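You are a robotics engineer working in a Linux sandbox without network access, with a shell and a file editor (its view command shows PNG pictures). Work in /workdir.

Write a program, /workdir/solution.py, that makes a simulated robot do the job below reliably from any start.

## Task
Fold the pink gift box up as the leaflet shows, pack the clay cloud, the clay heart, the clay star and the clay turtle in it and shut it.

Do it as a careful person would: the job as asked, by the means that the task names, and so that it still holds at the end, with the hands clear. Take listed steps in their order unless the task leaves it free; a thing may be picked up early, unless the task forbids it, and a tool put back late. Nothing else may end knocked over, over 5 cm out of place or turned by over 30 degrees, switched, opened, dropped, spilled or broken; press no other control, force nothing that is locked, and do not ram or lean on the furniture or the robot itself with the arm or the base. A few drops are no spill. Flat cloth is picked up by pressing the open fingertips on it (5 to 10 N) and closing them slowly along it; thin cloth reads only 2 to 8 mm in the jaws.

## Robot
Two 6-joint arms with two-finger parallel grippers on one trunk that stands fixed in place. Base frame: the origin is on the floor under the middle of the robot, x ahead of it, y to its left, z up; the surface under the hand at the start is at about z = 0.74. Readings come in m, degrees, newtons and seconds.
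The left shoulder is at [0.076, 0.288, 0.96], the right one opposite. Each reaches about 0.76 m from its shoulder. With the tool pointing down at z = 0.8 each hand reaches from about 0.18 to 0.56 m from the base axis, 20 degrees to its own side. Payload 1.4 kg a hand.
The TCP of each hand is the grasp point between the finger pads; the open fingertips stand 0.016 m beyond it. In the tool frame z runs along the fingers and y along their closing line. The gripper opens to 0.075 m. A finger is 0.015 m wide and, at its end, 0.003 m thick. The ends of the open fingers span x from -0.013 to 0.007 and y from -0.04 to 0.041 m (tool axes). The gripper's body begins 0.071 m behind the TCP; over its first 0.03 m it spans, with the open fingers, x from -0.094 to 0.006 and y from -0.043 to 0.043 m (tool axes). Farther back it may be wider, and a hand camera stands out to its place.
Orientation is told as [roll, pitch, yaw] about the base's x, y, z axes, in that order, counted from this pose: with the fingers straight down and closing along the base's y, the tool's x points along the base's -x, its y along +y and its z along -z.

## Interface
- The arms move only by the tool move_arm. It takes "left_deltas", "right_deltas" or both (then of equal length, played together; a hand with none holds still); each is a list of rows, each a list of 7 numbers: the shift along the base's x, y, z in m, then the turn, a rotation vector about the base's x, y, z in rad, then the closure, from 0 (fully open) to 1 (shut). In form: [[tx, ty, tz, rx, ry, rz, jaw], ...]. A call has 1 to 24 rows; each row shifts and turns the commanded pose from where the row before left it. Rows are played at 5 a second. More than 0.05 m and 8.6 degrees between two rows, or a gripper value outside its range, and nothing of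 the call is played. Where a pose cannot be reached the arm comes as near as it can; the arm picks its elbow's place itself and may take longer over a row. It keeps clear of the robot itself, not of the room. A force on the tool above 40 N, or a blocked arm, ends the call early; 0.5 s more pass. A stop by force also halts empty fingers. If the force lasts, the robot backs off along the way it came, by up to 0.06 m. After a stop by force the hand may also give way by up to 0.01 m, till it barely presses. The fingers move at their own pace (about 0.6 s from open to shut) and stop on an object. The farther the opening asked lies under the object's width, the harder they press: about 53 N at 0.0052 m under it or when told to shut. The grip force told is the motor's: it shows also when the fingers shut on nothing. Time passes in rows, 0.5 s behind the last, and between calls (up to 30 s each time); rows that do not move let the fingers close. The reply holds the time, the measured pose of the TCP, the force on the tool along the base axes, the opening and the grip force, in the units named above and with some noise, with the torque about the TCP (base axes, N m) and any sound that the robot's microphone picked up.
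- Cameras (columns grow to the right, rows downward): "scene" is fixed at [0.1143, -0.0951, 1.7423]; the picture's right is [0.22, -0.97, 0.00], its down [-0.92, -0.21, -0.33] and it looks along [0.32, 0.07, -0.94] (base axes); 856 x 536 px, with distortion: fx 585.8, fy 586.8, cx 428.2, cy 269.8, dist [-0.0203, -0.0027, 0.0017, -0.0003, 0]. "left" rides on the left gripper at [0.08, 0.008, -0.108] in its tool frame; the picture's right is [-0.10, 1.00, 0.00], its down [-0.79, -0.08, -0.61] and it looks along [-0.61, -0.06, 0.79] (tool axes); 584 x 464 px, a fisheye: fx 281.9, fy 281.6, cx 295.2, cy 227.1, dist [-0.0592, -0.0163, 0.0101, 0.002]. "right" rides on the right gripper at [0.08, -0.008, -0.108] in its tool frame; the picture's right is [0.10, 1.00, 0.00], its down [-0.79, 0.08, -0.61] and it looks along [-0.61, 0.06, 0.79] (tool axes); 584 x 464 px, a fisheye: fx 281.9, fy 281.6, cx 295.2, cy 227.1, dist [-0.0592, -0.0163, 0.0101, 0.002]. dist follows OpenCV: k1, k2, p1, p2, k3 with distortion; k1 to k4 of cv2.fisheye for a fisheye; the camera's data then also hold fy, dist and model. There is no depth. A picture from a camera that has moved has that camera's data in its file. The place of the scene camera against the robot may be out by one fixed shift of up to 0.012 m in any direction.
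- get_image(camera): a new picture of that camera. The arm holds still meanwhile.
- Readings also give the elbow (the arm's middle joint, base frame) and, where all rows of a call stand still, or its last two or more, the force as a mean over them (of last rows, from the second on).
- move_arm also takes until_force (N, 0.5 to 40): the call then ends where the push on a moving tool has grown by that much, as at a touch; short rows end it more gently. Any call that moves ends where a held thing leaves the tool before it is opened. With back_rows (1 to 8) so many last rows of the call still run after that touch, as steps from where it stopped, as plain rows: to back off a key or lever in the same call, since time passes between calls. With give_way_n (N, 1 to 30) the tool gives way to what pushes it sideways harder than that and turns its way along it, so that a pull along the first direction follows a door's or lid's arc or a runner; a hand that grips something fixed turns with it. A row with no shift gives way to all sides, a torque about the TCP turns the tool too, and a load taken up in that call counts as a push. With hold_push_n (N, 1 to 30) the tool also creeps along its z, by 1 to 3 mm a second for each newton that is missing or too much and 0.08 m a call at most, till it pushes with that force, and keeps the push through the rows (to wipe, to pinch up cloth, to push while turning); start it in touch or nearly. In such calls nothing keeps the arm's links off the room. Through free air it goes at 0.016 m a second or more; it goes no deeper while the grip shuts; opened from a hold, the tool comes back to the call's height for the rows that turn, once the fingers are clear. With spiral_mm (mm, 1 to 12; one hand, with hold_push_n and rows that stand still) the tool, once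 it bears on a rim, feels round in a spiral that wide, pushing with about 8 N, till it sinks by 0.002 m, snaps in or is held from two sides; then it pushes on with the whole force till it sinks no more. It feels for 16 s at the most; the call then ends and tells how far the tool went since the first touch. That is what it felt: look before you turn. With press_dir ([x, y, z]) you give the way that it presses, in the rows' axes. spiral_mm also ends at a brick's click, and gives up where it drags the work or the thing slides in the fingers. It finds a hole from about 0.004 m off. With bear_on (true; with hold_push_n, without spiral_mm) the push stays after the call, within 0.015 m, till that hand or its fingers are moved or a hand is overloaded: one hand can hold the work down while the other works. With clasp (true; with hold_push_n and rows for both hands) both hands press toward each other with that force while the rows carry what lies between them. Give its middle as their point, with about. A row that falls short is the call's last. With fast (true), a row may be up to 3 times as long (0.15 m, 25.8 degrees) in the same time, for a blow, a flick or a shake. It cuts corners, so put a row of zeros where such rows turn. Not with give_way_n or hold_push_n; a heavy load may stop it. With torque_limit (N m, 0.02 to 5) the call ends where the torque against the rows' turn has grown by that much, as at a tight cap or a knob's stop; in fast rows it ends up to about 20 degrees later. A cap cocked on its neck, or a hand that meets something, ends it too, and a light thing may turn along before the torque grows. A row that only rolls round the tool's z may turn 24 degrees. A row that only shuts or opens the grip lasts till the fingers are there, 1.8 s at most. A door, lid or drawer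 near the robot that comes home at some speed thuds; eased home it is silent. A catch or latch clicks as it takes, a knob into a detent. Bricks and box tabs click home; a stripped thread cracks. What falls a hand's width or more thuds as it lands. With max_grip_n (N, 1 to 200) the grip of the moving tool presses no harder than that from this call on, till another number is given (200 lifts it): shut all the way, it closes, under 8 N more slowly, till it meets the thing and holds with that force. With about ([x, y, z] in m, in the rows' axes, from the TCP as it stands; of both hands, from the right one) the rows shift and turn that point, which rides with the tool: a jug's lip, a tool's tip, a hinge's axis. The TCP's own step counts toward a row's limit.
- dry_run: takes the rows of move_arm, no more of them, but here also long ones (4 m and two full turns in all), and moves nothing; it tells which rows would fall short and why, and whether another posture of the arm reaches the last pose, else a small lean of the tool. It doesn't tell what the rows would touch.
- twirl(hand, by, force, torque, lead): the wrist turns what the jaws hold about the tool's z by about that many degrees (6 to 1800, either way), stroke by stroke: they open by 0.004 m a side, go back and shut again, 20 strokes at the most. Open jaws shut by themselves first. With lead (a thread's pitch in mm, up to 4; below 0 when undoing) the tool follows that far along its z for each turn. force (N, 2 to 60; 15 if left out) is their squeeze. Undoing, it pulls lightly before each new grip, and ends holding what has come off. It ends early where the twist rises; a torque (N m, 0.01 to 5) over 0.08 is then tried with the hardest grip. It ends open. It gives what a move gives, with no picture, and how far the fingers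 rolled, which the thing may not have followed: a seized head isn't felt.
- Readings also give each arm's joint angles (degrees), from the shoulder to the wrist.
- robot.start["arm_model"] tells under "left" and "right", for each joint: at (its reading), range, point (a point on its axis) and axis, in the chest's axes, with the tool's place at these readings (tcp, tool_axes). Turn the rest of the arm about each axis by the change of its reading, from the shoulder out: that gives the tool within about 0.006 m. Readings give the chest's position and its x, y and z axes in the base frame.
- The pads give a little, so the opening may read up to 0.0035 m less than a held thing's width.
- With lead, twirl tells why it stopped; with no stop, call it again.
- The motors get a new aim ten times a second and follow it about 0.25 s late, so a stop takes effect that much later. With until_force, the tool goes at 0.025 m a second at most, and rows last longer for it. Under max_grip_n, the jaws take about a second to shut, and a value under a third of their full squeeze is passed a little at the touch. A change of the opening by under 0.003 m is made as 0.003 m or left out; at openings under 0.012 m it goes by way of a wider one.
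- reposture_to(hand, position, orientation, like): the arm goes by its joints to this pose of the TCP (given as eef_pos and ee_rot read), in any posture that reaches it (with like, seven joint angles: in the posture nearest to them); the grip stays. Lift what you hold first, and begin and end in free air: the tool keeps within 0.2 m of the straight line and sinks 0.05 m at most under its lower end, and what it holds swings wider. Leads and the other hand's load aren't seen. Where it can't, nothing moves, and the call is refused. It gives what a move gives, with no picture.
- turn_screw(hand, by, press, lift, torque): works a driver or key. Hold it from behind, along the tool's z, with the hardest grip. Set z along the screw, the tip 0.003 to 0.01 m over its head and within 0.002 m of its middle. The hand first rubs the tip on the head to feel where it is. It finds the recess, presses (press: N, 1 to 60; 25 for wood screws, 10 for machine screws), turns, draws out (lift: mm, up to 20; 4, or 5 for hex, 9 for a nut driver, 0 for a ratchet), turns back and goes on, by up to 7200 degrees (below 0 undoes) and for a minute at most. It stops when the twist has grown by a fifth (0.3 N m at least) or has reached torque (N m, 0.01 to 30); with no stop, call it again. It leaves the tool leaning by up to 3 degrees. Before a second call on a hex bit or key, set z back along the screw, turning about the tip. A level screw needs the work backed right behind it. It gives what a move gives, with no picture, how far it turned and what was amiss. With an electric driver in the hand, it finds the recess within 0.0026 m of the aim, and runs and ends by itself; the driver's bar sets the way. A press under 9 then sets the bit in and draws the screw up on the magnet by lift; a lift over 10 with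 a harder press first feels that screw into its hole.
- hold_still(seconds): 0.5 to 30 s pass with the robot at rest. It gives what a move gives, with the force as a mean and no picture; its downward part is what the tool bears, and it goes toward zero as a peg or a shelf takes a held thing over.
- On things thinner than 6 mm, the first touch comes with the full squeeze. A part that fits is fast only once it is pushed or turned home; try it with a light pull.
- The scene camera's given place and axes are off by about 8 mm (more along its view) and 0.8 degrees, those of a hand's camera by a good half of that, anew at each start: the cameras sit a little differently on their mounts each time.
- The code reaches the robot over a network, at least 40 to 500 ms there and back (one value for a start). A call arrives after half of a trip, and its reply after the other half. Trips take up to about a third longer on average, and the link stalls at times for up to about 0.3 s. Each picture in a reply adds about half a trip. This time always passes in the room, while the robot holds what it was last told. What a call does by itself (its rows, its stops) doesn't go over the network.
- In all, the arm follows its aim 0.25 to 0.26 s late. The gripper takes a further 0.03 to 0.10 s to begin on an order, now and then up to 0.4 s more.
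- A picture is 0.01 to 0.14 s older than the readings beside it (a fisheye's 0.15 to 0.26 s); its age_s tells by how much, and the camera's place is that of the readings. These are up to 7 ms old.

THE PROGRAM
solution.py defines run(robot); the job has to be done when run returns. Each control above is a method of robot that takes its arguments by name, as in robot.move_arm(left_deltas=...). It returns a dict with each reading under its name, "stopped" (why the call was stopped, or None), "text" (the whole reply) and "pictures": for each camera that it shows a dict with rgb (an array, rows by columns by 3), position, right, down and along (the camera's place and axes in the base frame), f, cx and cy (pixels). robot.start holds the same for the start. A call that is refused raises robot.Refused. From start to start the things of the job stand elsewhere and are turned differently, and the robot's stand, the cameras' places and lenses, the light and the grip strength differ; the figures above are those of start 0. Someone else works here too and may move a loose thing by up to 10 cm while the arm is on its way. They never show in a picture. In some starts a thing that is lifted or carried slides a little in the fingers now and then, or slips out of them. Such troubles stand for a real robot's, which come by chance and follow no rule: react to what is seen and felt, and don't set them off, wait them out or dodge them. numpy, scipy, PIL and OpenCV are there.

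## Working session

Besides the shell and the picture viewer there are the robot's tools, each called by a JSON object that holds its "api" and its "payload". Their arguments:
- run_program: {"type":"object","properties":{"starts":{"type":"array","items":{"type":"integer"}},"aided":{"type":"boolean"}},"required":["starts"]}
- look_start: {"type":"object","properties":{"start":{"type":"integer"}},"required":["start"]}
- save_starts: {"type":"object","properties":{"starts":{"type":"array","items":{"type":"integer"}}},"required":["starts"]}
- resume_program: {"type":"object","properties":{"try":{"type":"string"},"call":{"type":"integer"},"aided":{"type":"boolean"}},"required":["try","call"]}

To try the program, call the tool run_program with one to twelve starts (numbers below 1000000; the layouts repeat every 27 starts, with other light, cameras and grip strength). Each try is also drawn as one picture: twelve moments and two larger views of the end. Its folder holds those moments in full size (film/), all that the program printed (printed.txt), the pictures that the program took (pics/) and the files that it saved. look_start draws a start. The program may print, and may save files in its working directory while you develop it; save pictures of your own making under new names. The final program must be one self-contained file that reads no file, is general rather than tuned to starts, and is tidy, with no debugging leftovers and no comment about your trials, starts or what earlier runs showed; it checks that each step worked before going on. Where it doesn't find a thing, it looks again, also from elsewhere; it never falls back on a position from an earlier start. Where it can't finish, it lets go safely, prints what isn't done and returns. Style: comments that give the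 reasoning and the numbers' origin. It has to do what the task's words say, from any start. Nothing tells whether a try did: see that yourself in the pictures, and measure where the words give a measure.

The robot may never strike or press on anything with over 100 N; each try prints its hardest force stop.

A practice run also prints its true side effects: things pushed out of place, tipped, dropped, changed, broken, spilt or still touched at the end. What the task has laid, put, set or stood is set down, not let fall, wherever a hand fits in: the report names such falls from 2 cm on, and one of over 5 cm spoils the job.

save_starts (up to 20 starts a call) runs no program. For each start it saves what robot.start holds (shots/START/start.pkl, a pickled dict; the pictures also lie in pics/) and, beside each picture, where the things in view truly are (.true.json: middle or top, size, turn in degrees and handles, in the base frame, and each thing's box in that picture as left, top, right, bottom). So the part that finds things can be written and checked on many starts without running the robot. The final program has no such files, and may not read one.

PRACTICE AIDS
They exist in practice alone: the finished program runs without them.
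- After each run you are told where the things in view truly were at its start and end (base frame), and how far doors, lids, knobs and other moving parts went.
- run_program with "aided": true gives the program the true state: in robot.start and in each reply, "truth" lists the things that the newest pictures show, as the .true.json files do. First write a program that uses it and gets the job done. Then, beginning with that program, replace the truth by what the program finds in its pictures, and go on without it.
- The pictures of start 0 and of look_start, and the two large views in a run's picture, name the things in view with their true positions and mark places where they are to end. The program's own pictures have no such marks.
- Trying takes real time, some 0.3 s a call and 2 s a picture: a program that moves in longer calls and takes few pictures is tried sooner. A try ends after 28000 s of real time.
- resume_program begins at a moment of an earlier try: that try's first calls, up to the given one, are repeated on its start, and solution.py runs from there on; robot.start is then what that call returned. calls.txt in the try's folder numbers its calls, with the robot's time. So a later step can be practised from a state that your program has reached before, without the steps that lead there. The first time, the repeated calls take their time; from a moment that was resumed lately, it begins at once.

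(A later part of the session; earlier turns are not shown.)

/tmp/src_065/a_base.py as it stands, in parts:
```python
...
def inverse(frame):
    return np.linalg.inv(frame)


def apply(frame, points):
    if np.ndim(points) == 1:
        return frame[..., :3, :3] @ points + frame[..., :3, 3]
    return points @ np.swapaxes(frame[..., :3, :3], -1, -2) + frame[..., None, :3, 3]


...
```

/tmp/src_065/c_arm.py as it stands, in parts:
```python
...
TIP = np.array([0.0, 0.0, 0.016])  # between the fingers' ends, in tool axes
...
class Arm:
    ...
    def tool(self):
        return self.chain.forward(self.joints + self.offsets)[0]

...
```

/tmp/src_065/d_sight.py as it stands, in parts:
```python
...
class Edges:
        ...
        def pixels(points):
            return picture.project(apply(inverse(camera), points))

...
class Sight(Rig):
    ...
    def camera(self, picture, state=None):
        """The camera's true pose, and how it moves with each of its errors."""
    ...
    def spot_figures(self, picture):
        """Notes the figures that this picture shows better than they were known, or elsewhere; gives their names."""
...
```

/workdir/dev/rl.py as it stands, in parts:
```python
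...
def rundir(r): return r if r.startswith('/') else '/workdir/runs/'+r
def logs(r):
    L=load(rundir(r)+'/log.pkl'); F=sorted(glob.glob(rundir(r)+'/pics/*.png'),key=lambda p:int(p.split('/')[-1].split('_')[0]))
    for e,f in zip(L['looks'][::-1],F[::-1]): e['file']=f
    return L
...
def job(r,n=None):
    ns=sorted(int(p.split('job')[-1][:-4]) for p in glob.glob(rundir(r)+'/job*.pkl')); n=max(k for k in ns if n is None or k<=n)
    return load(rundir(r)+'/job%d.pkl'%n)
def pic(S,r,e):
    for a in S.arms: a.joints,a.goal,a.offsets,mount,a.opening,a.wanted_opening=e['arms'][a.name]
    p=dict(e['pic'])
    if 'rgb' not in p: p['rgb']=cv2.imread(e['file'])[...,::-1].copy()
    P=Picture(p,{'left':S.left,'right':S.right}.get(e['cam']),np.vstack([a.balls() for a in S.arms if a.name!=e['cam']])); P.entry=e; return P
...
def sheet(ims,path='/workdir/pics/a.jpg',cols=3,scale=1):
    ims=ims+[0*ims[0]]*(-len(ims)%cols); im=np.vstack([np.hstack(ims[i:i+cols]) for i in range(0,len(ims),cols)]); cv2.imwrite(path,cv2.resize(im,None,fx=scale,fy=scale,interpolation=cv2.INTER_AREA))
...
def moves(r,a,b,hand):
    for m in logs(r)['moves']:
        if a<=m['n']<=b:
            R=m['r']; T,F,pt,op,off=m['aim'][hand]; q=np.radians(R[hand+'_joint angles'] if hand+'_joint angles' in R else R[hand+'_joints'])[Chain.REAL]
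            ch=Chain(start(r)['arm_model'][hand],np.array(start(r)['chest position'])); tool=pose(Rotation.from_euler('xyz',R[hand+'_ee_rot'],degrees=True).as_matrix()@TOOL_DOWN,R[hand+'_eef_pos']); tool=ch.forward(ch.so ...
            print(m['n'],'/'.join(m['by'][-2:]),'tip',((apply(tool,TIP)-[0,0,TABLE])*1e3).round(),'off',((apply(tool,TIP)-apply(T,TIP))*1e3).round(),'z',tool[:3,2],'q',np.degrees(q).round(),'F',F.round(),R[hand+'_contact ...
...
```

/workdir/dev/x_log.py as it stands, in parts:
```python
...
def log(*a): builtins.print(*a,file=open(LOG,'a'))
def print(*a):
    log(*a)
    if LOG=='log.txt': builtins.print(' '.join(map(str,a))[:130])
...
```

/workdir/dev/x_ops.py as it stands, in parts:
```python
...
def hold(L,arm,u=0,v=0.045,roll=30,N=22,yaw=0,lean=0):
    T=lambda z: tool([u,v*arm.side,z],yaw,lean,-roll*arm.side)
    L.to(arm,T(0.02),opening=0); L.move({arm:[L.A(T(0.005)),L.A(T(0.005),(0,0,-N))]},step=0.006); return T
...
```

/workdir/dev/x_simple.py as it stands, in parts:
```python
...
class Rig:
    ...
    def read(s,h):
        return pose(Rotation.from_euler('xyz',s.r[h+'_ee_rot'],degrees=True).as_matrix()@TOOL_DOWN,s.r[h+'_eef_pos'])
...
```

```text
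truly, parts that move: pink gift box left front ear turns from 90 (shut) to 0 (open) degrees: -0 at the start, -28.3 to 140 on the way, 89.6 at the end; pink gift box wall top turns from 90 (shut) to 0 (open) degrees: -0 at the start, -0 to 96.1 on the way, 91.3 at the end; pink gift box front wall turns from 90 (shut) to 0 (open) degrees: -0 at the start, -0 to 92.6 on the way, 89.4 at the end; pink gift box inner wall turns from 90 (shut) to 0 (open) degrees: 0 at the start, 0 to 112.1 on the way, 87.9 at the end; pink gift box left side turns from 90 (shut) to 0 (open) degrees: -0 at the start, -0 to 147.2 on the way, 89.5 at the end; pink gift box right front ear turns from 90 (shut) to 0 (open) degrees: -0 at the start, -6.3 to 140.6 on the way, 89.6 at the end; pink gift box left back ear turns from 90 (shut) to 0 (open) degrees: 0 at the start, -28.3 to 151.1 on the way, 89.4 at the end; pink gift box right side turns from 90 (shut) to 0 (open) degrees: -0 at the start, -0 to 137.7 on the way, 90.1 at the end
Trouble in packing the star: stopped in row 3 (left hand): the held thing left the tool; the commanded pose is now the measured on
The box is folded, packed and shut.

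start 14: the program ran to its end; ended at 1185 s after 609 calls; force stops 0; side effects: none; picture: runs/065_start14/film.png
truly, at the start (base frame, m): pink gift box middle [0.396, -0.045, 0.741], turned -121.0 degrees; clay cloud middle [0.522, 0.106, 0.749], turned 26.0 degrees; pink gift box inside top [0.398, -0.046, 0.743], turned -121.0 degrees; clay heart middle [0.409, 0.23, 0.749], turned 1.0 degrees; clay star middle [0.632, -0.314, 0.749], turned 129.0 degrees; clay turtle middle [0.765, -0.162, 0.749], turned -39.0 degrees; pink gift box left front ear middle [0.357, 0.098, 0.741], turned to -0.0 degrees (shut 90.0, open 0.0); pink gift box right side middle [0.344, -0.132, 0.741], turned to -0.0 degrees (shut 90.0, open 0.0); pink gift box right front ear middle [0.252, -0.076, 0.741], turned to -0.0 degrees (shut 90.0, open 0.0); pink gift box inner wall middle [0.256, 0.04, 0.741], turned to 0.0 degrees (shut 90.0, open 0.0); pink gift box wall top middle [0.28, 0.026, 0.741], turned to -0.0 degrees (shut 90.0, open 0.0); pink gift box front wall middle [0.305, 0.011, 0.741], turned to -0.0 degrees (shut 90.0, open 0.0); pink gift box right back ear middle [0.435, -0.187, 0.741], turned to 0.0 degrees (shut 90.0, open 0.0); pink gift box left side middle [0.449, 0.042, 0.741], turned to -0.0 degrees (shut 90.0, open 0.0); pink gift box back wall middle [0.488, -0.101, 0.741], turned to -0.0 degrees (shut 90.0, open 0.0); pink gift box right lid wing middle [0.531, -0.234, 0.741], turned to 0.0 degrees (shut 90.0, open 0.0)
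truly, at the end (base frame, m): pink gift box middle [0.432, -0.121, 0.741], turned 156.0 degrees; clay cloud middle [0.3, 0.35, 0.749], turned 65.0 degrees; pink gift box inside top [0.432, -0.122, 0.743], turned 156.0 degrees; clay heart middle [0.374, 0.391, 0.749], turned 1.0 degrees; clay star middle [0.375, 0.322, 0.749], turned 17.0 degrees; clay turtle middle [0.458, 0.387, 0.749], turned 150.0 degrees; pink gift box right lid wing middle [0.263, -0.278, 0.75], turned to 1.2 degrees (shut 90.0, open 0.0); pink gift box lid flap middle [0.309, -0.401, 0.755], turned to 0.3 degrees (shut 90.0, open 0.0); pink gift box lid middle [0.348, -0.312, 0.749], turned to -0.9 degrees (shut 90.0, open 0.0); pink gift box right back ear middle [0.355, -0.173, 0.769], turned to 89.3 degrees (shut 90.0, open 0.0); pink gift box left lid wing middle [0.43, -0.352, 0.75], turned to -0.0 degrees (shut 90.0, open 0.0); pink gift box back wall middle [0.389, -0.219, 0.743], turned to 4.1 degrees (shut 90.0, open 0.0); pink gift box left back ear middle [0.451, -0.214, 0.773], turned to 90.6 degrees (shut 90.0, open 0.0); pink gift box right side middle [0.361, -0.089, 0.767], turned to 86.4 degrees (shut 90.0, open 0.0); pink gift box left side middle [0.508, -0.154, 0.766], turned to 75.9 degrees (shut 90.0, open 0.0); pink gift box right front ear middle [0.42, -0.026, 0.769], turned to 82.9 degrees (shut 90.0, open 0.0)
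truly, parts that move: pink gift box left front ear turns from 90 (shut) to 0 (open) degrees: -0 at the start, -14.5 to 137.6 on the way, 80.7 at the end; pink gift box right side turns from 90 (shut) to 0 (open) degrees: -0 at the start, -0 to 147.9 on the way, 86.4 at the end; pink gift box right front ear turns from 90 (shut) to 0 (open) degrees: -0 at the start, -27 to 140.9 on the way, 82.9 at the end; pink gift box inner wall turns from 90 (shut) to 0 (open) degrees: 0 at the start, -3.3 to 0 on the way, -0.4 at the end; pink gift box wall top turns from 90 (shut) to 0 (open) degrees: -0 at the start, -4.1 to -0 on the way, -0.2 at the end; pink gift box front wall turns from 90 (shut) to 0 (open) degrees: -0 at the start, -11.2 to 2.5 on the way, 0.6 at the end; pink gift box right back ear turns from 90 (shut) to 0 (open) degrees: 0 at the start, -27.4 to 151.4 on the way, 89.3 at the end; pink gift box left side turns from 90 (shut) to 0 (open) degrees: -0 at the start, -0 to 141.6 on the way, 75.9 at the end
Trouble in raising the first side: left hand out of reach, approached as far as the arm can
Trouble in folding 2 ears: stopped in row 9 (right hand): the held thing left the tool; the commanded pose is now the measured one
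Trouble in raising the front: the left hand has no hold of the card
Trouble in raising the front: the left hand has no hold of the card
Trouble in raising the front: the left hand has no hold of the card
Trouble in raising the front: the left hand has no hold of the card
Trouble in raising the front: the left hand has no hold of the card
DEV STOP before raising the front
```

```bash
cd /workdir
cat /tmp/kin_shove.txt | cut -c1-60 | grep -v " ok " ; grep -A12 Traceback runs/065_start10/log.txt | tail -8 | cut -c1-200; for s in 6 7 10 12 15 17 18 21 24 25 8 14; do python - $s <<'E'
import sys,re
L=open(f'/workdir/runs/065_start{sys.argv[1]}/log.txt').read().split('\n'); out=[]
for i,l in enumerate(L):
    m=re.match(r'   grasp (\d+) (\w+) (\w+) rel (\d+) lean (\d+) tilt (\S+) at \[(.*)\] tipz (\S+) op (\S+) g (\d+)',l)
    if m:
        j=i+1; then=[]; res='ok'
        while not L[j].startswith('STEP'):
            if L[j].startswith('      then'): then.append(L[j].split()[1])
            if L[j].startswith('Trouble'): res='FAIL'
            j+=1
        if m[2] in('star','turtle') : print(m[2],sys.argv[1],m[1],m[3][0],'rel',m[4],'l',m[5],np.array(m[7].split(),float).round().astype(int) if (np:=__import__('numpy')) else 0,'z',m[8],'op',m[9],' '.join(then),res)
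E
done | sort -k1,1 -s > /tmp/gr.txt; grep star /tmp/gr.txt | awk '{printf "%02d %s\n", ($6%36), $0}' | sort | cut -c1-3,9-
```

```text
30 LEFT raising the right side 15s robot 433s <t r0.29 l44 r
    undone = job.work()
  File "solution.py", line 2343, in work
    deed()
    ~~~~^^
  File "solution.py", line 2013, in press_lid
    way = self.choose(self.presses([(-0.045, -0.02), (-0.045, 0.02)], [lid_at(shape, 180)], 14, 0.054),
          ~~~~~~~~~~~^^^^^^^^^^^^^^^^^^^^^^^^^^^^^^^^^^^^^^^^^^^^^^^^^^^^^^^^^^^^^^^^^^^^^^^^^^^^^^^^^^
                      slides=()).way
00 17 633 l rel 180 l 1 [-8 -8  5] z -2.1 op 34.4 34.4 34.4 ok
04 25 604 l rel 4 l 1 [ -6 -16   7] z 0.0 op 37.9 37.9 37.9 ok
06 6 773 l rel 78 l 15 [-18 -10  10] z -1.6 op 0.0  FAIL
06 8 622 l rel 150 l 8 [-11  -4   8] z -0.2 op 37.4 37.4 37.4 ok
07 12 706 l rel 43 l 1 [-5  4  4] z -2.7 op 37.8 37.8 37.8 ok
07 21 107 l rel 115 l 0 [-3 -3  7] z 0.2 op 37.7 37.7 37.7 ok
07 6 144 r rel 43 l 16 [ -8 -11   9] z 2.9 op 37.8 37.8 37.8 ok
10 15 97 l rel 154 l 0 [-10  -3   7] z 0.1 op 35.5 35.5 35.5 ok
10 7 97 l rel 10 l 1 [-6  7  7] z 2.7 op 37.4 37.4 37.4 ok
12 24 102 l rel 156 l 16 [-8 -3 11] z 2.4 op 36.6 36.5 36.3 ok
12 24 81 r rel 156 l 0 [-14  -6   4] z -2.6 op 37.4 37.4 37.4 ok
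12 6 748 l rel 120 l 15 [-20  -9  11] z -1.3 op 0.0  FAIL
13 21 89 r rel 121 l 2 [-15  12   7] z -0.2 op 30.2 30.2 30.2 ok
13 24 691 l rel 157 l 15 [-18 -11   9] z -2.0 op 0.0  FAIL
14 12 110 r rel 14 l 16 [ 6 -9  8] z 2.4 op 37.1 37.1 37.1 ok
15 8 141 r rel 87 l 0 [-13   0   5] z -2.2 op 36.7 36.7 36.7 ok
16 17 105 l rel 16 l 0 [-15   4   6] z -1.2 op 36.4 36.4 36.4 ok
16 17 85 r rel 16 l 16 [-3 -4  9] z 1.4 op 36.5 36.5 36.5 ok
17 18 634 l rel 17 l 0 [-28  -1   5] z -2.1 op 36.6 36.6 36.6 ok
17 25 93 r rel 17 l 0 [-8 -2  6] z -1.1 op 36.4 36.4 36.4 ok
17 7 80 r rel 161 l 0 [-17  10   5] z -1.8 op 33.9 30.7 30.7 ok
19 14 171 l rel 163 l 0 [-19  20   6] z 1.8 op 36.7 36.7 36.7 ok
19 18 130 l rel 19 l 0 [-26  16   6] z -0.5 op 36.6 36.6 36.6 ok
19 25 111 l rel 19 l 0 [-10   2   6] z 2.1 op 36.4 36.4 36.4 ok
19 8 567 l rel 163 l 1 [-9 -7  6] z -1.2 op 36.7  FAIL
20 10 696 l rel 128 l 16 [-20 -10  12] z -0.4 op 31.3 31.3 31.3 ok
20 14 153 r rel 164 l 0 [ -3 -22   6] z -1.6 op 36.0 36.0 36.0 ok
20 18 114 r rel 20 l 0 [-31  -7   4] z -2.8 op 36.7 36.7 36.7 ok
21 10 64 r rel 21 l 0 [-14  -1   6] z -1.6 op 36.1 36.1 36.1 ok
21 10 80 l rel 21 l 0 [-9 -7  6] z -0.9 op 36.3 36.3 36.3 ok
22 18 78 r rel 58 l 15 [-30   4  12] z -2.4 op 0.0  FAIL
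22 6 162 l rel 58 l 0 [-9  1  7] z -0.1 op 37.0 37.0 37.0 ok
23 24 758 l rel 95 l 15 [-22 -10  10] z -2.9 op 27.2  FAIL
24 6 120 r rel 96 l 15 [ -5 -10   8] z -0.3 op 37.0 37.0 FAIL
27 12 125 l rel 27 l 1 [ -9 -13   8] z 0.9 op 37.8 37.8 37.8 ok
30 8 158 l rel 102 l 1 [-8  9  8] z 1.1 op 36.7 36.7 36.7 ok
31 15 79 r rel 139 l 15 [-9 -1  9] z 0.0 op 38.0 37.7 37.7 ok
```

```bash
cd /workdir; sed -n '/packing the turtle/,$p' runs/065_start6/log.txt | grep -v "^  state" | cut -c1-170 | head -60
```

```text
STEP 618 t=1152 packing the turtle
   plan  left [ 0.42 -0.04 89.77] score 0.86 None 0.3s
   look 627 l ok 9/0 [0 5 2] rim=86-6
   grasp 633 turtle left rel 169 lean 1 tilt 0 at [-11.7 -10.6   4.8] tipz -2.1 op 30.8 g 10
      then 30.8 g 10
   !! 635 {'stopped': 'stopped in row 6 (left hand): the held thing left the tool; the commanded pose is now the measured one'}
Trouble in packing the turtle: stopped in row 6 (left hand): the held thing left the tool; the commanded pose is now the measured one
   at 635 [('<lambda>', 2325), ('pack', 2236), ('carry', 2174), ('travel', 1396), ('move', 563), ('play', 590)]
   look 639 s ok 205/13 [ 4 -1  0] 
   look 647 rls ok 523/15 [4 5 1] 
  figs heart [344 347][-6  0] star [491 349][-8 -3] turtle [263 288][-1  5] cloud [421 356][-4  7]
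STEP 647 t=1203 packing the turtle
   plan  left [ 0.42 -0.04 89.72] score 0.89 None 0.2s
   look 650 l ok 14/0 [4 4 1] 
   grasp 654 turtle left rel 108 lean 1 tilt 161 at [-2.5 -7.2  7. ] tipz -1.9 op 36.2 g 14
      then 36.2 g 14
      then 36.2 g 14
   !! 658 {'stopped': 'stopped in row 20 (left hand): the force on the tool passed its limit at 40 N (the readings are from after the stop); the commanded pose is now the
   look 663 l ok 161/3 [4 3 1] 
  figs heart [344 347][-6  0] star [484 352][-15   0] turtle [383 -63][8 3] cloud [414 352][-11   3]
STEP 663 t=1235 packing the heart
   look 667 l fair 88/24 x7 [3 4 1] 
   grasp 671 heart left rel 29 lean 0 tilt 0 at [-14.4  -6.3   4.7] tipz -2.3 op 34.6 g 13
      then 34.6 g 13
      then 34.0 g 8
   look 678 l ok 96/2 [2 4 1] 
  figs heart [443  -5][8 7] star [485 357][-14   5] turtle [376 -68][ 0 -2] cloud [414 352][-11   3]
STEP 678 t=1269 packing the cloud
   look 682 l ok 54/0 [2 4 1] 
   grasp 689 cloud left rel 106 lean 0 tilt 0 at [-17.9  -9.9   4.7] tipz -2.4 op 31.3 g 11
      then 31.3 g 11
      then 31.3 g 12
   look 696 l ok 137/20 [2 5 1] 
  figs heart [443  -5][6 7] star [485 357][-14   5] turtle [381 -65][5 2] cloud [392 -11][-1  4]
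STEP 696 t=1306 packing the star
   look 699 l ok 41/1 [2 5 1] 
   !! 703 {'stopped': 'stopped in row 3 (left hand): the held thing left the tool; the commanded pose is now the measured one'}
Trouble in packing the star: stopped in row 3 (left hand): the held thing left the tool; the commanded pose is now the measured one
   at 703 [('<lambda>', 2325), ('pack', 2236), ('carry', 2168), ('jaws', 613), ('move', 563), ('play', 590)]
   rebase 707 left [-6.  2. -9.] [0.1 0.6 0.3]
   rebase 709 left [ 6. -3.  9.] [ 0.1 -0.5 -0.4]
   look 710 s ok 211/12 [ 3 -1  0] back=31-5
   look 718 rls ok 523/18 [3 4 1] 
  figs heart [442  -5][5 7] star [485 359][-31   3] turtle [381 -67][5 0] cloud [397  -9][4 6]
STEP 718 t=1345 packing the star
   look 721 l ok 39/0 [3 4 1] 
   !! 725 {'stopped': 'stopped in row 1 (left hand): the held thing left the tool; the commanded pose is now the measured one'}
Trouble in packing the star: stopped in row 1 (left hand): the held thing left the tool; the commanded pose is now the measured one
   at 725 [('<lambda>', 2325), ('pack', 2236), ('carry', 2168), ('jaws', 613), ('move', 563), ('play', 590)]
   rebase 729 left [-2.  3. -7.] [0.4 0.7 0. ]
   look 732 s ok 214/11 [ 3 -1  0] back=31-5
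   look 740 rls ok 533/17 [3 4 1] 
  figs heart [442  -5][5 7] star [536 363][-5  6] turtle [381 -68][ 5 -1] cloud [396 -12][3 3]
STEP 740 t=1381 packing the star
   look 743 l ok 24/0 [3 4 1] 
   grasp 748 star left rel 120 lean 15 tilt 0 at [-20.5  -9.4  10.8] tipz -1.3 op 0.0 g 20
Trouble in packing the star: the star is not in the left hand
   at 748 [('<lambda>', 2325), ('pack', 2236), ('carry', 2170), ('check', 2475), ('check_figure', 2192)]
   look 755 s ok 208/13 [ 3 -1  0] back=31-5
   look 763 rls ok 522/21 [3 4 1] 
```

```bash
cd /workdir; cat dev/rl.py | cut -c1-260; grep -n "class Figure" -A62 src/d_sight.py; grep -n "def spot_figures" -A52 src/d_sight.py
```

```text
# helpers for real-run logs
import pickle,sys,time,types,glob
for f in sorted(glob.glob('/workdir/src/[a-g]_*.py')): exec(compile(open(f).read(),f,'exec'))
np.set_printoptions(suppress=True,linewidth=200,precision=2)
class Loader(pickle.Unpickler):
    def persistent_load(s,n): return globals()[n]
def load(p): return Loader(open(p,'rb')).load()
def rundir(r): return r if r.startswith('/') else '/workdir/runs/'+r
def logs(r):
    L=load(rundir(r)+'/log.pkl'); F=sorted(glob.glob(rundir(r)+'/pics/*.png'),key=lambda p:int(p.split('/')[-1].split('_')[0]))
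    for e,f in zip(L['looks'][::-1],F[::-1]): e['file']=f
    return L
def start(r): return pickle.load(open('/workdir/shots/%d/start.pkl'%(int(r.split('start' if 'start' in r else 'tw')[1])%27),'rb'))
def job(r,n=None):
    ns=sorted(int(p.split('job')[-1][:-4]) for p in glob.glob(rundir(r)+'/job*.pkl')); n=max(k for k in ns if n is None or k<=n)
    return load(rundir(r)+'/job%d.pkl'%n)
def pic(S,r,e):
    for a in S.arms: a.joints,a.goal,a.offsets,mount,a.opening,a.wanted_opening=e['arms'][a.name]
    p=dict(e['pic'])
    if 'rgb' not in p: p['rgb']=cv2.imread(e['file'])[...,::-1].copy()
    P=Picture(p,{'left':S.left,'right':S.right}.get(e['cam']),np.vstack([a.balls() for a in S.arms if a.name!=e['cam']])); P.entry=e; return P
def draw(S,p,state=None,tag=''):
    state=S.state if state is None else state
    im=p.rgb[...,::-1].copy(); e=Edges(S.card_of(state),S.camera(p,state)[0],p)
    if len(e.panels):
        m=e.find(np.full(len(e.panels),2.5))
        for c,f,x in zip(e.centres,e.free,m): cv2.circle(im,tuple((c*16).astype(int)),18,((0,200,0) if f else (255,128,0)) if abs(x)<2.5 else (0,0,255),-1,cv2.LINE_AA,4)
    im=cv2.resize(im,(584,464)); cv2.putText(im,'%d %s'%(p.entry['n'],tag),(4,18),0,.6,(0,255,255),2); return im
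def sheet(ims,path='/workdir/pics/a.jpg',cols=3,scale=1):
    ims=ims+[0*ims[0]]*(-len(ims)%cols); im=np.vstack([np.hstack(ims[i:i+cols]) for i in range(0,len(ims),cols)]); cv2.imwrite(path,cv2.resize(im,None,fx=scale,fy=scale,interpolation=cv2.INTER_AREA))
def show(r,ns,scale=.8,cols=3):
    L=logs(r); ims=[]
    for e in L['looks']:
        if e['n'] in ns:
            S=job(r,max(e['n'],60)) if not r.startswith('/') else Job(types.SimpleNamespace(start=start(r))); p=pic(S,r,e)
            for a in S.arms: a.mount=e['arms'][a.name][3]
            ims.append(draw(S,p,e.get('post',S.state)))
    sheet(ims,scale=scale,cols=cols)
def moves(r,a,b,hand):
    for m in logs(r)['moves']:
        if a<=m['n']<=b:
            R=m['r']; T,F,pt,op,off=m['aim'][hand]; q=np.radians(R[hand+'_joint angles'] if hand+'_joint angles' in R else R[hand+'_joints'])[Chain.REAL]
            ch=Chain(start(r)['arm_model'][hand],np.array(start(r)['chest position'])); tool=pose(Rotation.from_euler('xyz',R[hand+'_ee_rot'],degrees=True).as_matrix()@TOOL_DOWN,R[hand+'_eef_pos']); tool=ch.forward(ch.solve(tool)[0]+off)[0]
            print(m['n'],'/'.join(m['by'][-2:]),'tip',((apply(tool,TIP)-[0,0,TABLE])*1e3).round(),'off',((apply(tool,TIP)-apply(T,TIP))*1e3).round(),'z',tool[:3,2],'q',np.degrees(q).round(),'F',F.round(),R[hand+'_contact_force'],'op %.1f'%(R[hand+'_opening']*1
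def fingers(r,a,b,hand,truth=True):
    """both fingertips in the box's true axes (mm)"""
    L=logs(r); ch=Chain(start(r)['arm_model'][hand],np.array(start(r)['chest position']))
    for m in L['moves']:
        if a<=m['n']<=b:
            R=m['r']; T,F,pt,op,off=m['aim'][hand]; tool=pose(Rotation.from_euler('xyz',R[hand+'_ee_rot'],degrees=True).as_matrix()@TOOL_DOWN,R[hand+'_eef_pos']); tool=ch.forward(ch.solve(tool)[0]+off)[0]
            e=([e for e in L['looks'] if 'place' in e['truth']][:1]+[e for e in L['looks'] if e['n']<=m['n'] and 'place' in e['truth']])[-1]; B=inverse(place_at(*e['truth']['place']) if truth else m['card'][0]); o=R[hand+'_opening']
            f=lambda t,o: sorted([tuple((apply(B@t,TIP+[0,s*o/2,0])*1e3).round().astype(int).tolist()) for s in (1,-1)])
            print(m['n'],m['by'][-1],*f(tool,o),'aim',*f(T,op),'F',(B[:3,:3]@F).round(1),(-B[:3,:3]@R[hand+'_contact_force']).round(1),'op %.1f'%(o*1e3),'g',R[hand+'_gripper_force'])
154:class Figure:
155-    """A clay figure as seen: its middle, the ground that it covers around that, and how unsure its place is."""
156-    radius = 0.024
157-
158-    def __init__(self, place, ground, spread):
159-        self.place, self.ground, self.spread = place, ground, spread
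160-
161-    def awkwardness(self, yaw):
162-        """For jaws that close across this yaw: it is best to take it where it is narrow and its flanks are parallel."""
163-        along, across = (self.ground @ about(UP, yaw))[:, :2].T
164-        widths = [np.ptp(across[np.abs(along - middle) < 0.004]) if (np.abs(along - middle) < 0.004).any() else 0
165-                  for middle in (-0.005, 0.005)]
166-        return (max(widths) + abs(widths[0] - widths[1])) / 0.1
167-
168-
169-class Fit(collections.namedtuple("Fit", "right wrong state covariance")):
170-    """A state of the filter, and how many points of the card's edges the pictures bear out and belie."""
171-
172-    @property
173-    def score(self):
174-        return self.right - 2 * self.wrong
175-
176-    @property
177-    def good(self):
178-        return self.wrong <= 0.14 * self.right + 2
179-
180-    @property
181-    def fair(self):
182-        """Panels seen edge-on belie some points even at their true place."""
183-        return self.wrong <= 0.33 * self.right + 4
184-
185-
186-class Sight(Rig):
187-    def __init__(self, robot):
188-        super().__init__(robot)
189-        self.state, self.covariance = np.zeros(len(SPREAD)), np.diag(SPREAD ** 2)
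190-        self.card = None
191-        self.figures = {}
192-        self.taken = set()  # names of the figures that are in a hand or packed, and not looked for
193-        self.leaflet = None
194-        self.wall = 0.45  # the table's left end may stand at a wall; the left arm's foot needs this much room
195-        self.holder = None  # how a hand holds the card by a wall, if one does
196-
197-    @staticmethod
198-    def card_of(state, flat=False):
199-        height, *tilt = state[TILT] * (not flat)
200-        frame = pose(turn([*tilt, 0]) @ about(UP, np.degrees(state[2])), [*state[:2], TABLE + height])
201-        return Card(frame, dict(zip(FOLDS, np.degrees(state[CREASES]))))
202-
203-    def camera(self, picture, state=None):
204-        """The camera's true pose, and how it moves with each of its errors."""
205-        errors = (self.state if state is None else state)[picture.errors]
206-        if picture.arm:
207-            chain = picture.arm.chain
208-            tool, points, axes = chain.forward(picture.joints + errors[:6] + errors[6:12])
209-            moves = [twists(axes, np.array([chain.foot, *points, points[3]]))] * 2
210-            # The fingertips are seen, so the camera's mount can only be turned about them.
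211-            pivot, mount = tool @ shift(TIP), shift(-TIP) @ picture.arm.mount
212-        else:
213-            pivot, mount, moves = picture.frame, np.eye(4), []
214-        axes = pivot[:3, :3].T
215-        moves += [np.hstack([0 * axes, axes]), twists(axes, pivot[:3, 3])]
216-        return pivot @ pose(turn(errors[-3:]), errors[-6:-3]) @ mount, np.vstack(moves)
380:    def spot_figures(self, picture):
381-        """Notes the figures that this picture shows better than they were known, or elsewhere; gives their names."""
382-        camera, seen = self.camera(picture)[0], []
383-
384-        def on_table(pixels):
385-            rays = picture.rays(pixels) @ camera[:3, :3].T
386-            far = (TABLE + FIGURE_HEIGHT / 2 + 0.001 - camera[2, 3]) / np.minimum(rays[:, 2], -1e-3)
387-            return camera[:3, 3] + far[:, None] * rays, far, rays
388-
389-        for name, mask in picture.colours.items():
390-            parts = ndimage.label(ndimage.binary_closing(mask, iterations=2))[0]
391-            sizes = np.bincount(parts.ravel())
392-            for part in np.argsort(-sizes[1:])[:4] + 1 if name not in self.taken else ():
393-                blob = parts == part
394-                pixels = np.argwhere(blob)[:, ::-1]
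395-                (place,), (far,), (ray,) = on_table([pixels.mean(0)])
396-                # From above a figure covers some 10 square cm, from the side 5.
397-                area = len(pixels) * (far / picture.focal[0]) ** 2
398-                if len(pixels) < 14 or not 2e-4 < area < 25e-4 or not (0.1 < place[0] < 0.9 and abs(place[1]) < 0.7):
399-                    continue
400-                ring = ndimage.binary_dilation(blob, iterations=4) & ~ndimage.binary_dilation(blob)
401-                hidden = picture.dark[ring].mean() > 0.08 or area < 4.5e-4 or blob[[0, -1]].any() or blob[:, [0, -1]].any()
402-                spread = 0.001 + 0.012 * far / ray[2] ** 2 + 0.012 * hidden
403-                known = self.figures.get(name)
404-                if not known or spread < 1.3 * known.spread or norm(place - known.place) > 2 * (spread + known.spread):
405-                    self.figures[name] = Figure(place, on_table(pixels)[0] - place, spread)
406-                seen.append(name)
407-                break
408-        return seen
409-
410-    def find_leaflet(self, pictures):
411-        """Triangulates its print, and gives those points. It stands like a tent, 0.4 m wide; it counts as a block."""
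412-        sift, features, points = cv2.SIFT_create(contrastThreshold=0.02), [], [np.zeros((0, 3))]
413-        for picture in pictures:
414-            mask = ~ndimage.binary_dilation(ndimage.binary_opening(picture.unknown, iterations=3), iterations=5)
415-            spots, marks = sift.detectAndCompute(cv2.cvtColor(picture.rgb, cv2.COLOR_RGB2GRAY), mask.astype("uint8"))
416-            if len(spots) > 10:
417-                camera = self.camera(picture)[0]
418-                features.append((camera[:3, 3], picture.rays([spot.pt for spot in spots]) @ camera[:3, :3].T, marks))
419-        for (a, rays, marks), (b, others, more) in itertools.combinations(features, 2):
420-            # Only rays that lie in one plane with both cameras can meet.
421-            unlike = cdist(marks, more) + 1e4 * (np.abs(unit(np.cross(b - a, rays)) @ others.T) > 0.02)
422-            first, second = np.sort(unlike, 1)[:, :2].T
423-            matched = (first < 0.7 * second) & (first < 230)
424-            rays, others = rays[matched], others[unlike.argmin(1)[matched]]
425-            normals = np.cross(rays, others)
426-            far = dot(np.cross(b - a, others), normals) / (dot(normals, normals) + 1e-12)
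427-            points.append((a + far[:, None] * rays)[(far > 0.1) & (norm(normals) > 0.15)])
428-        points = np.vstack(points)
429-        points = points[((points > [0.36, -0.8, TABLE + 0.02]) & (points < [1.15, 0.8, TABLE + 0.3])).all(1)]
430-        chance, best = np.random.default_rng(0), np.zeros((0, 3))
431-        for _ in range(400 * (len(points) > 20)):
432-            a, b, c = points[chance.choice(len(points), 3, replace=False)]
```

```bash
cd /workdir; cat > /tmp/w1.py <<'E'
exec(open('/workdir/dev/rl.py').read())
ims=[]
for a in sys.argv[1:]:
    r,n=a.split(':'); r='065_start'+r; n=int(n); L=logs(r); e=[e for e in L['looks'] if e['n']==n][0]; S=job(r,n); p=pic(S,r,e)
    for k in S.arms: k.mount=e['arms'][k.name][3]
    st=e.get('post',S.state); cam=S.camera(p,st)[0]; im=p.rgb[...,::-1].copy(); S.state=st; S.figures={}; S.taken=set(); S.spot_figures(p)
    for k,f in S.figures.items():
        for P,c in ((f.place,(0,255,0)),(e['truth']['figs'].get(k),(0,0,255))):
            if P is not None: cv2.circle(im,tuple(p.pixels(apply(inverse(cam),P[None]))[0].astype(int)),3,c,-1)
        if k in e['truth']['figs']: print(a,k,((f.place-e['truth']['figs'][k])*1e3).round(),np.degrees(st[p.errors][:12]).round(1),(st[p.errors][12:15]*1e3).round(1),np.degrees(st[p.errors][15:]).round(1))
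    ims.append(im)
sheet(ims,cols=2,scale=.8)
E
grep -n "def " src/a_base.py | tail -5; python /tmp/w1.py 6:699 6:721 6:743 24:686 2>&1 | tail -9; python -c "
exec(open('dev/rl.py').read()); moves('065_start6',700,703,'left');moves('065_start6',744,748,'left')"
```

```text
122:    def solve(self, tool):
141:    def jacobian(self, joints, point):
150:    def __init__(self, picture):
159:    def project(self, points):
176:    def rays(self, pixels):
Traceback (most recent call last):
  File "/tmp/w1.py", line 9, in <module>
    if P is not None: cv2.circle(im,tuple(p.pixels(apply(inverse(cam),P[None]))[0].astype(int)),3,c,-1)
                                          ^^^^^^^^
AttributeError: 'Picture' object has no attribute 'pixels'
700 pack/carry tip [489. 360.  25.] off [2. 1. 1.] z [ 0.27 -0.   -0.96] q [ -7.  41.  95.  28.  88. -10.] F [0. 0. 0.] [0.2, -0.9, 0.4] op 70.2 g 0.0
701 carry/settle tip [487. 359.  22.] off [-0. -0. -1.] z [ 0.27 -0.   -0.96] q [ -7.  41.  96.  27.  89. -10.] F [0. 0. 0.] [0.5, 0.1, 0.3] op 70.2 g 0.0
702 touch_down/loosely tip [485. 360.  -2.] off [-2.  0. -3.] z [ 0.27  0.   -0.96] q [ -6.  44.  97.  23.  89. -10.] F [ 0.  0. -4.] [1.8, 1.5, 7.9] op 70.2 g 0.0
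703 carry/jaws tip [485. 359.  -0.] off [-2. -1. -2.] z [ 0.27  0.   -0.96] q [ -6.  44.  97.  23.  89. -10.] F [ 0.  0. -4.] [-0.4, -0.2, -0.9] op 0.0 g 0.0
744 pack/carry tip [529. 365.  26.] off [ 1. -0.  2.] z [ 0.28 -0.   -0.96] q [-7. 49. 81. 34. 88. -9.] F [0. 0. 0.] [0.8, -0.6, 0.4] op 70.7 g 0.1
745 carry/settle tip [528. 367.  24.] off [ 0.  1. -0.] z [ 0.27  0.   -0.96] q [-7. 49. 81. 34. 89. -9.] F [0. 0. 0.] [-0.2, 0.4, 0.8] op 70.7 g 0.0
746 touch_down/loosely tip [524. 366.  -1.] off [-4.  1. -3.] z [ 0.26  0.   -0.96] q [-7. 51. 82. 30. 89. -9.] F [ 0.  0. -4.] [1.9, -1.8, 5.7] op 70.7 g 0.0
747 carry/jaws tip [523. 366.  -1.] off [-5.  1. -3.] z [ 0.26  0.   -0.97] q [ -7.  51.  83.  30.  89. -10.] F [ 0.  0. -4.] [2.0, 0.0, 5.8] op 0.0 g 20.3
748 g/wait tip [523. 366.  -1.] off [-5.  1. -3.] z [ 0.26  0.   -0.97] q [ -7.  51.  83.  30.  89. -10.] F [ 0.  0. -4.] [1.1, -0.3, 5.4] op 0.0 g 19.5
```

```bash
cd /workdir; sed -i 's/p.pixels(apply(inverse(cam),P\[None\]))\[0\]/np.ravel(p.project(apply(inverse(cam),P[None]))[0])[:2]/' /tmp/w1.py; python /tmp/w1.py 6:699 6:743 6:667 6:682 2>&1 | tail -12
```

```text
6:699 star [-11.   7.   1.] [ 1.5  0.1  0.5  0.4  0.9 -1.5 -0.  -0.  -0.  -0.   0.1 -0. ] [-0.9  0.3  0.2] [-0.1 -0.1 -0. ]
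6:743 star [-12.   8.   1.] [ 1.4  0.1  0.4  0.4  0.9 -1.5 -0.  -0.  -0.   0.   0.  -0. ] [-0.9  0.3  0.2] [-0.1 -0.1 -0. ]
6:667 heart [-11.   6.   1.] [ 1.5  0.1  0.5  0.3  0.9 -1.5  0.  -0.1 -0.1 -0.2  0.3 -0.1] [-0.9  0.2  0.2] [-0.1 -0.1 -0. ]
6:667 star [-14.   5.   1.] [ 1.5  0.1  0.5  0.3  0.9 -1.5  0.  -0.1 -0.1 -0.2  0.3 -0.1] [-0.9  0.2  0.2] [-0.1 -0.1 -0. ]
6:667 turtle [ 12. -31.   0.] [ 1.5  0.1  0.5  0.3  0.9 -1.5  0.  -0.1 -0.1 -0.2  0.3 -0.1] [-0.9  0.2  0.2] [-0.1 -0.1 -0. ]
6:682 star [-12.   6.   1.] [ 1.5  0.1  0.5  0.4  0.9 -1.5 -0.  -0.  -0.  -0.   0.2 -0. ] [-0.9  0.3  0.2] [-0.1 -0.1 -0. ]
6:682 cloud [-14.  10.   1.] [ 1.5  0.1  0.5  0.4  0.9 -1.5 -0.  -0.  -0.  -0.   0.2 -0. ] [-0.9  0.3  0.2] [-0.1 -0.1 -0. ]
```

View /workdir/pics/a.jpg

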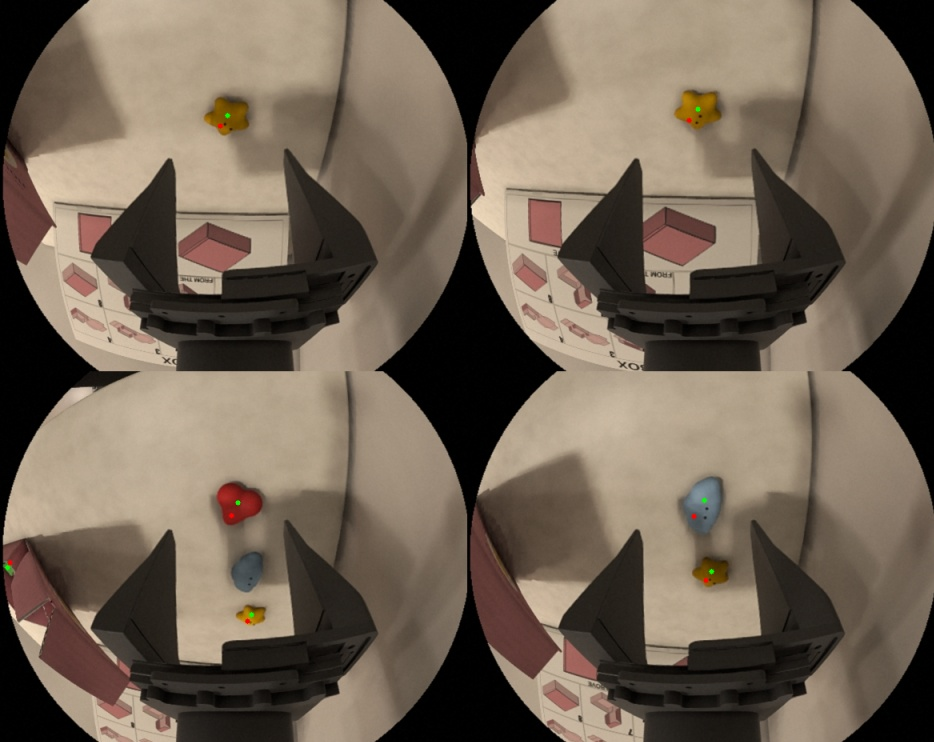

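```bash
cd /workdir; grep turtle /tmp/gr.txt | awk '{printf "%03d l%s s%s op", $6,$8,$2; f=0; for(i=1;i<=NF;i++){ if(f) printf " %s",$i; if($i=="op") f=1}; printf "\n"}' | sort | paste - - | column -t -s$'\t'; python - <<'E'
exec(open('dev/rl.py').read())
import re
for s in (6,10,12,24,8,21):
    r='065_start%d'%s; L=logs(r); T=open(rundir(r)+'/log.txt').read()
    for m in re.finditer(r'Trouble in (\w+ the (?:star|turtle)).*left the tool.*\n   at (\d+)',T):
        n=int(m[2]); v=[x for x in L['moves'] if x['n']==n][0]; h='left' if 'left hand' in m[0] else 'right'; t=v['aim'][h][0]
        print(s,n,m[1],v['by'][-1],'lean %.0f'%np.degrees(np.arccos(-t[2,2])),'at',apply(t,TIP).round(3),v['r'][h+'_eef_pos'])
E
grep -h -A2 "grasp.*\(cloud\|heart\)" runs/065*/log.txt | grep -v "^--" | paste - - - | awk '{d=$(NF-2)-$(NF-10); if (d<-0.5||d>0.5) print}' | cut -c1-170
```

```text
6 122 putting the star travel lean 16 at [0.27 0.1  0.77] [0.5235, -0.1136, 0.7821]
6 635 packing the turtle travel lean 0 at [ 0.37 -0.06  0.81] [0.2629, 0.2977, 0.8772]
6 703 packing the star jaws lean 16 at [0.49 0.36 0.74] [0.4863, 0.3527, 0.7576]
6 725 packing the star jaws lean 16 at [0.5  0.36 0.74] [0.5024, 0.3582, 0.7577]
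10 673 packing the star jaws lean 16 at [0.39 0.41 0.74] [0.3879, 0.4102, 0.7586]
12 630 packing the star jaws lean 0 at [0.33 0.34 0.74] [0.3218, 0.34, 0.7557]
24 712 packing the star jaws lean 16 at [0.44 0.39 0.74] [0.4335, 0.3823, 0.7573]
24 736 packing the star jaws lean 16 at [0.46 0.4  0.74] [0.4604, 0.3957, 0.7575]
24 759 packing the star carry lean 16 at [0.51 0.39 0.77] [0.5105, 0.3789, 0.7916]
8 568 packing the star carry lean 0 at [0.41 0.4  0.77] [0.4151, 0.4062, 0.7872]
21 726 packing the turtle travel lean 0 at [ 0.35 -0.09  0.81] [0.3657, 0.2588, 0.9332]
   grasp 671 heart left rel 29 lean 0 tilt 0 at [-14.4  -6.3   4.7] tipz -2.3 op 34.6 g 13	      then 34.6 g 13	      then 34.0 g 8bash: column: command not found
```

```bash
cd /workdir; grep turtle /tmp/gr.txt | awk '{printf "%03d l%s s%s:%s", $6,$8,$2,$3; f=0; for(i=1;i<=NF;i++){ if(f) printf " %s",$i; if($i=="op") f=1}; printf "\n"}' | sort | paste - - -; python - <<'E'
exec(open('dev/rl.py').read())
ims=[]
for s,n in ((21,717),(6,627),(12,626),(8,562)):
    r='065_start%d'%s; L=logs(r); e=[e for e in L['looks'] if n-4<=e['n']<=n+4 and e['cam']=='left'][0]; im=cv2.imread(e['file']); print(s,e['n'],e['truth'].get('yaws')); ims.append(cv2.resize(im[60:260,190:410],None,fx=2,fy=2,interpolation=cv2.INTER_CUBIC))
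sheet(ims,cols=4,scale=.7)
E
```

```text
001 l1 s12:95 31.1 31.1 31.1 ok	003 l1 s25:127 31.3 31.3 31.3 ok	004 l1 s12:77 30.8 30.8 30.8 ok
005 l0 s17:141 30.4 30.4 30.4 ok	008 l0 s18:162 30.8 30.8 30.8 ok	008 l0 s6:100 30.8 30.8 30.8 ok
011 l0 s6:81 31.6 31.3 31.3 ok	013 l0 s24:646 30.2 30.2 30.2 ok	014 l0 s15:151 32.5 32.5 32.5 ok
015 l0 s25:145 32.7 32.5 32.5 ok	054 l0 s15:112 37.7 37.7 37.7 ok	077 l0 s17:648 38.0 38.0 38.0 ok
080 l0 s17:124 36.0 36.0 36.0 ok	090 l0 s21:126 36.3 36.3 36.3 ok	090 l0 s8:115 37.1 37.1 37.1 ok
091 l1 s21:147 36.8 36.7 36.7 ok	092 l0 s8:95 36.7 36.7 36.7 ok	095 l0 s10:106 36.6 36.6 36.6 ok
095 l0 s7:113 37.4 37.4 37.4 ok	095 l1 s7:129 37.1 37.1 37.1 ok	104 l2 s14:109 38.2 38.2 38.2 ok
108 l1 s6:654 36.2 36.2 36.2 ok	126 l0 s14:127 35.3 33.5 33.5 ok	145 l8 s25:623 37.2 37.2 37.2 ok
164 l0 s21:724 31.5 31.5 FAIL	164 l1 s18:146 31.6 31.6 31.6 ok	167 l1 s18:574 31.6 31.6 31.6 ok
169 l1 s6:633 30.8 30.8 FAIL	171 l0 s10:122 31.3 31.3 31.3 ok	175 l1 s10:642 30.8 30.8 30.8 ok
176 l1 s24:130 31.2 31.8 31.0 ok	177 l0 s24:146 31.2 31.2 31.2 ok	177 l1 s12:739 30.8 30.8 30.8 ok
178 l0 s24:161 31.0 31.0 31.0 ok	180 l0 s8:591 30.8 30.8 30.8 ok	
21 719 {'cloud': (-89.0, 0), 'heart': (-54.0, 0), 'star': (155.0, 0), 'turtle': (-59.0, 0)}
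6 627 {'cloud': (164.0, 0), 'heart': (61.0, 0), 'star': (33.0, 0), 'turtle': (176.0, 0)}
12 626 {'cloud': (169.0, 0), 'heart': (-90.0, 0), 'star': (-27.0, 0), 'turtle': (-117.0, 0)}
8 559 {'cloud': (-95.0, 0), 'heart': (129.0, 0), 'star': (-13.0, 0), 'turtle': (-60.0, 0)}
```

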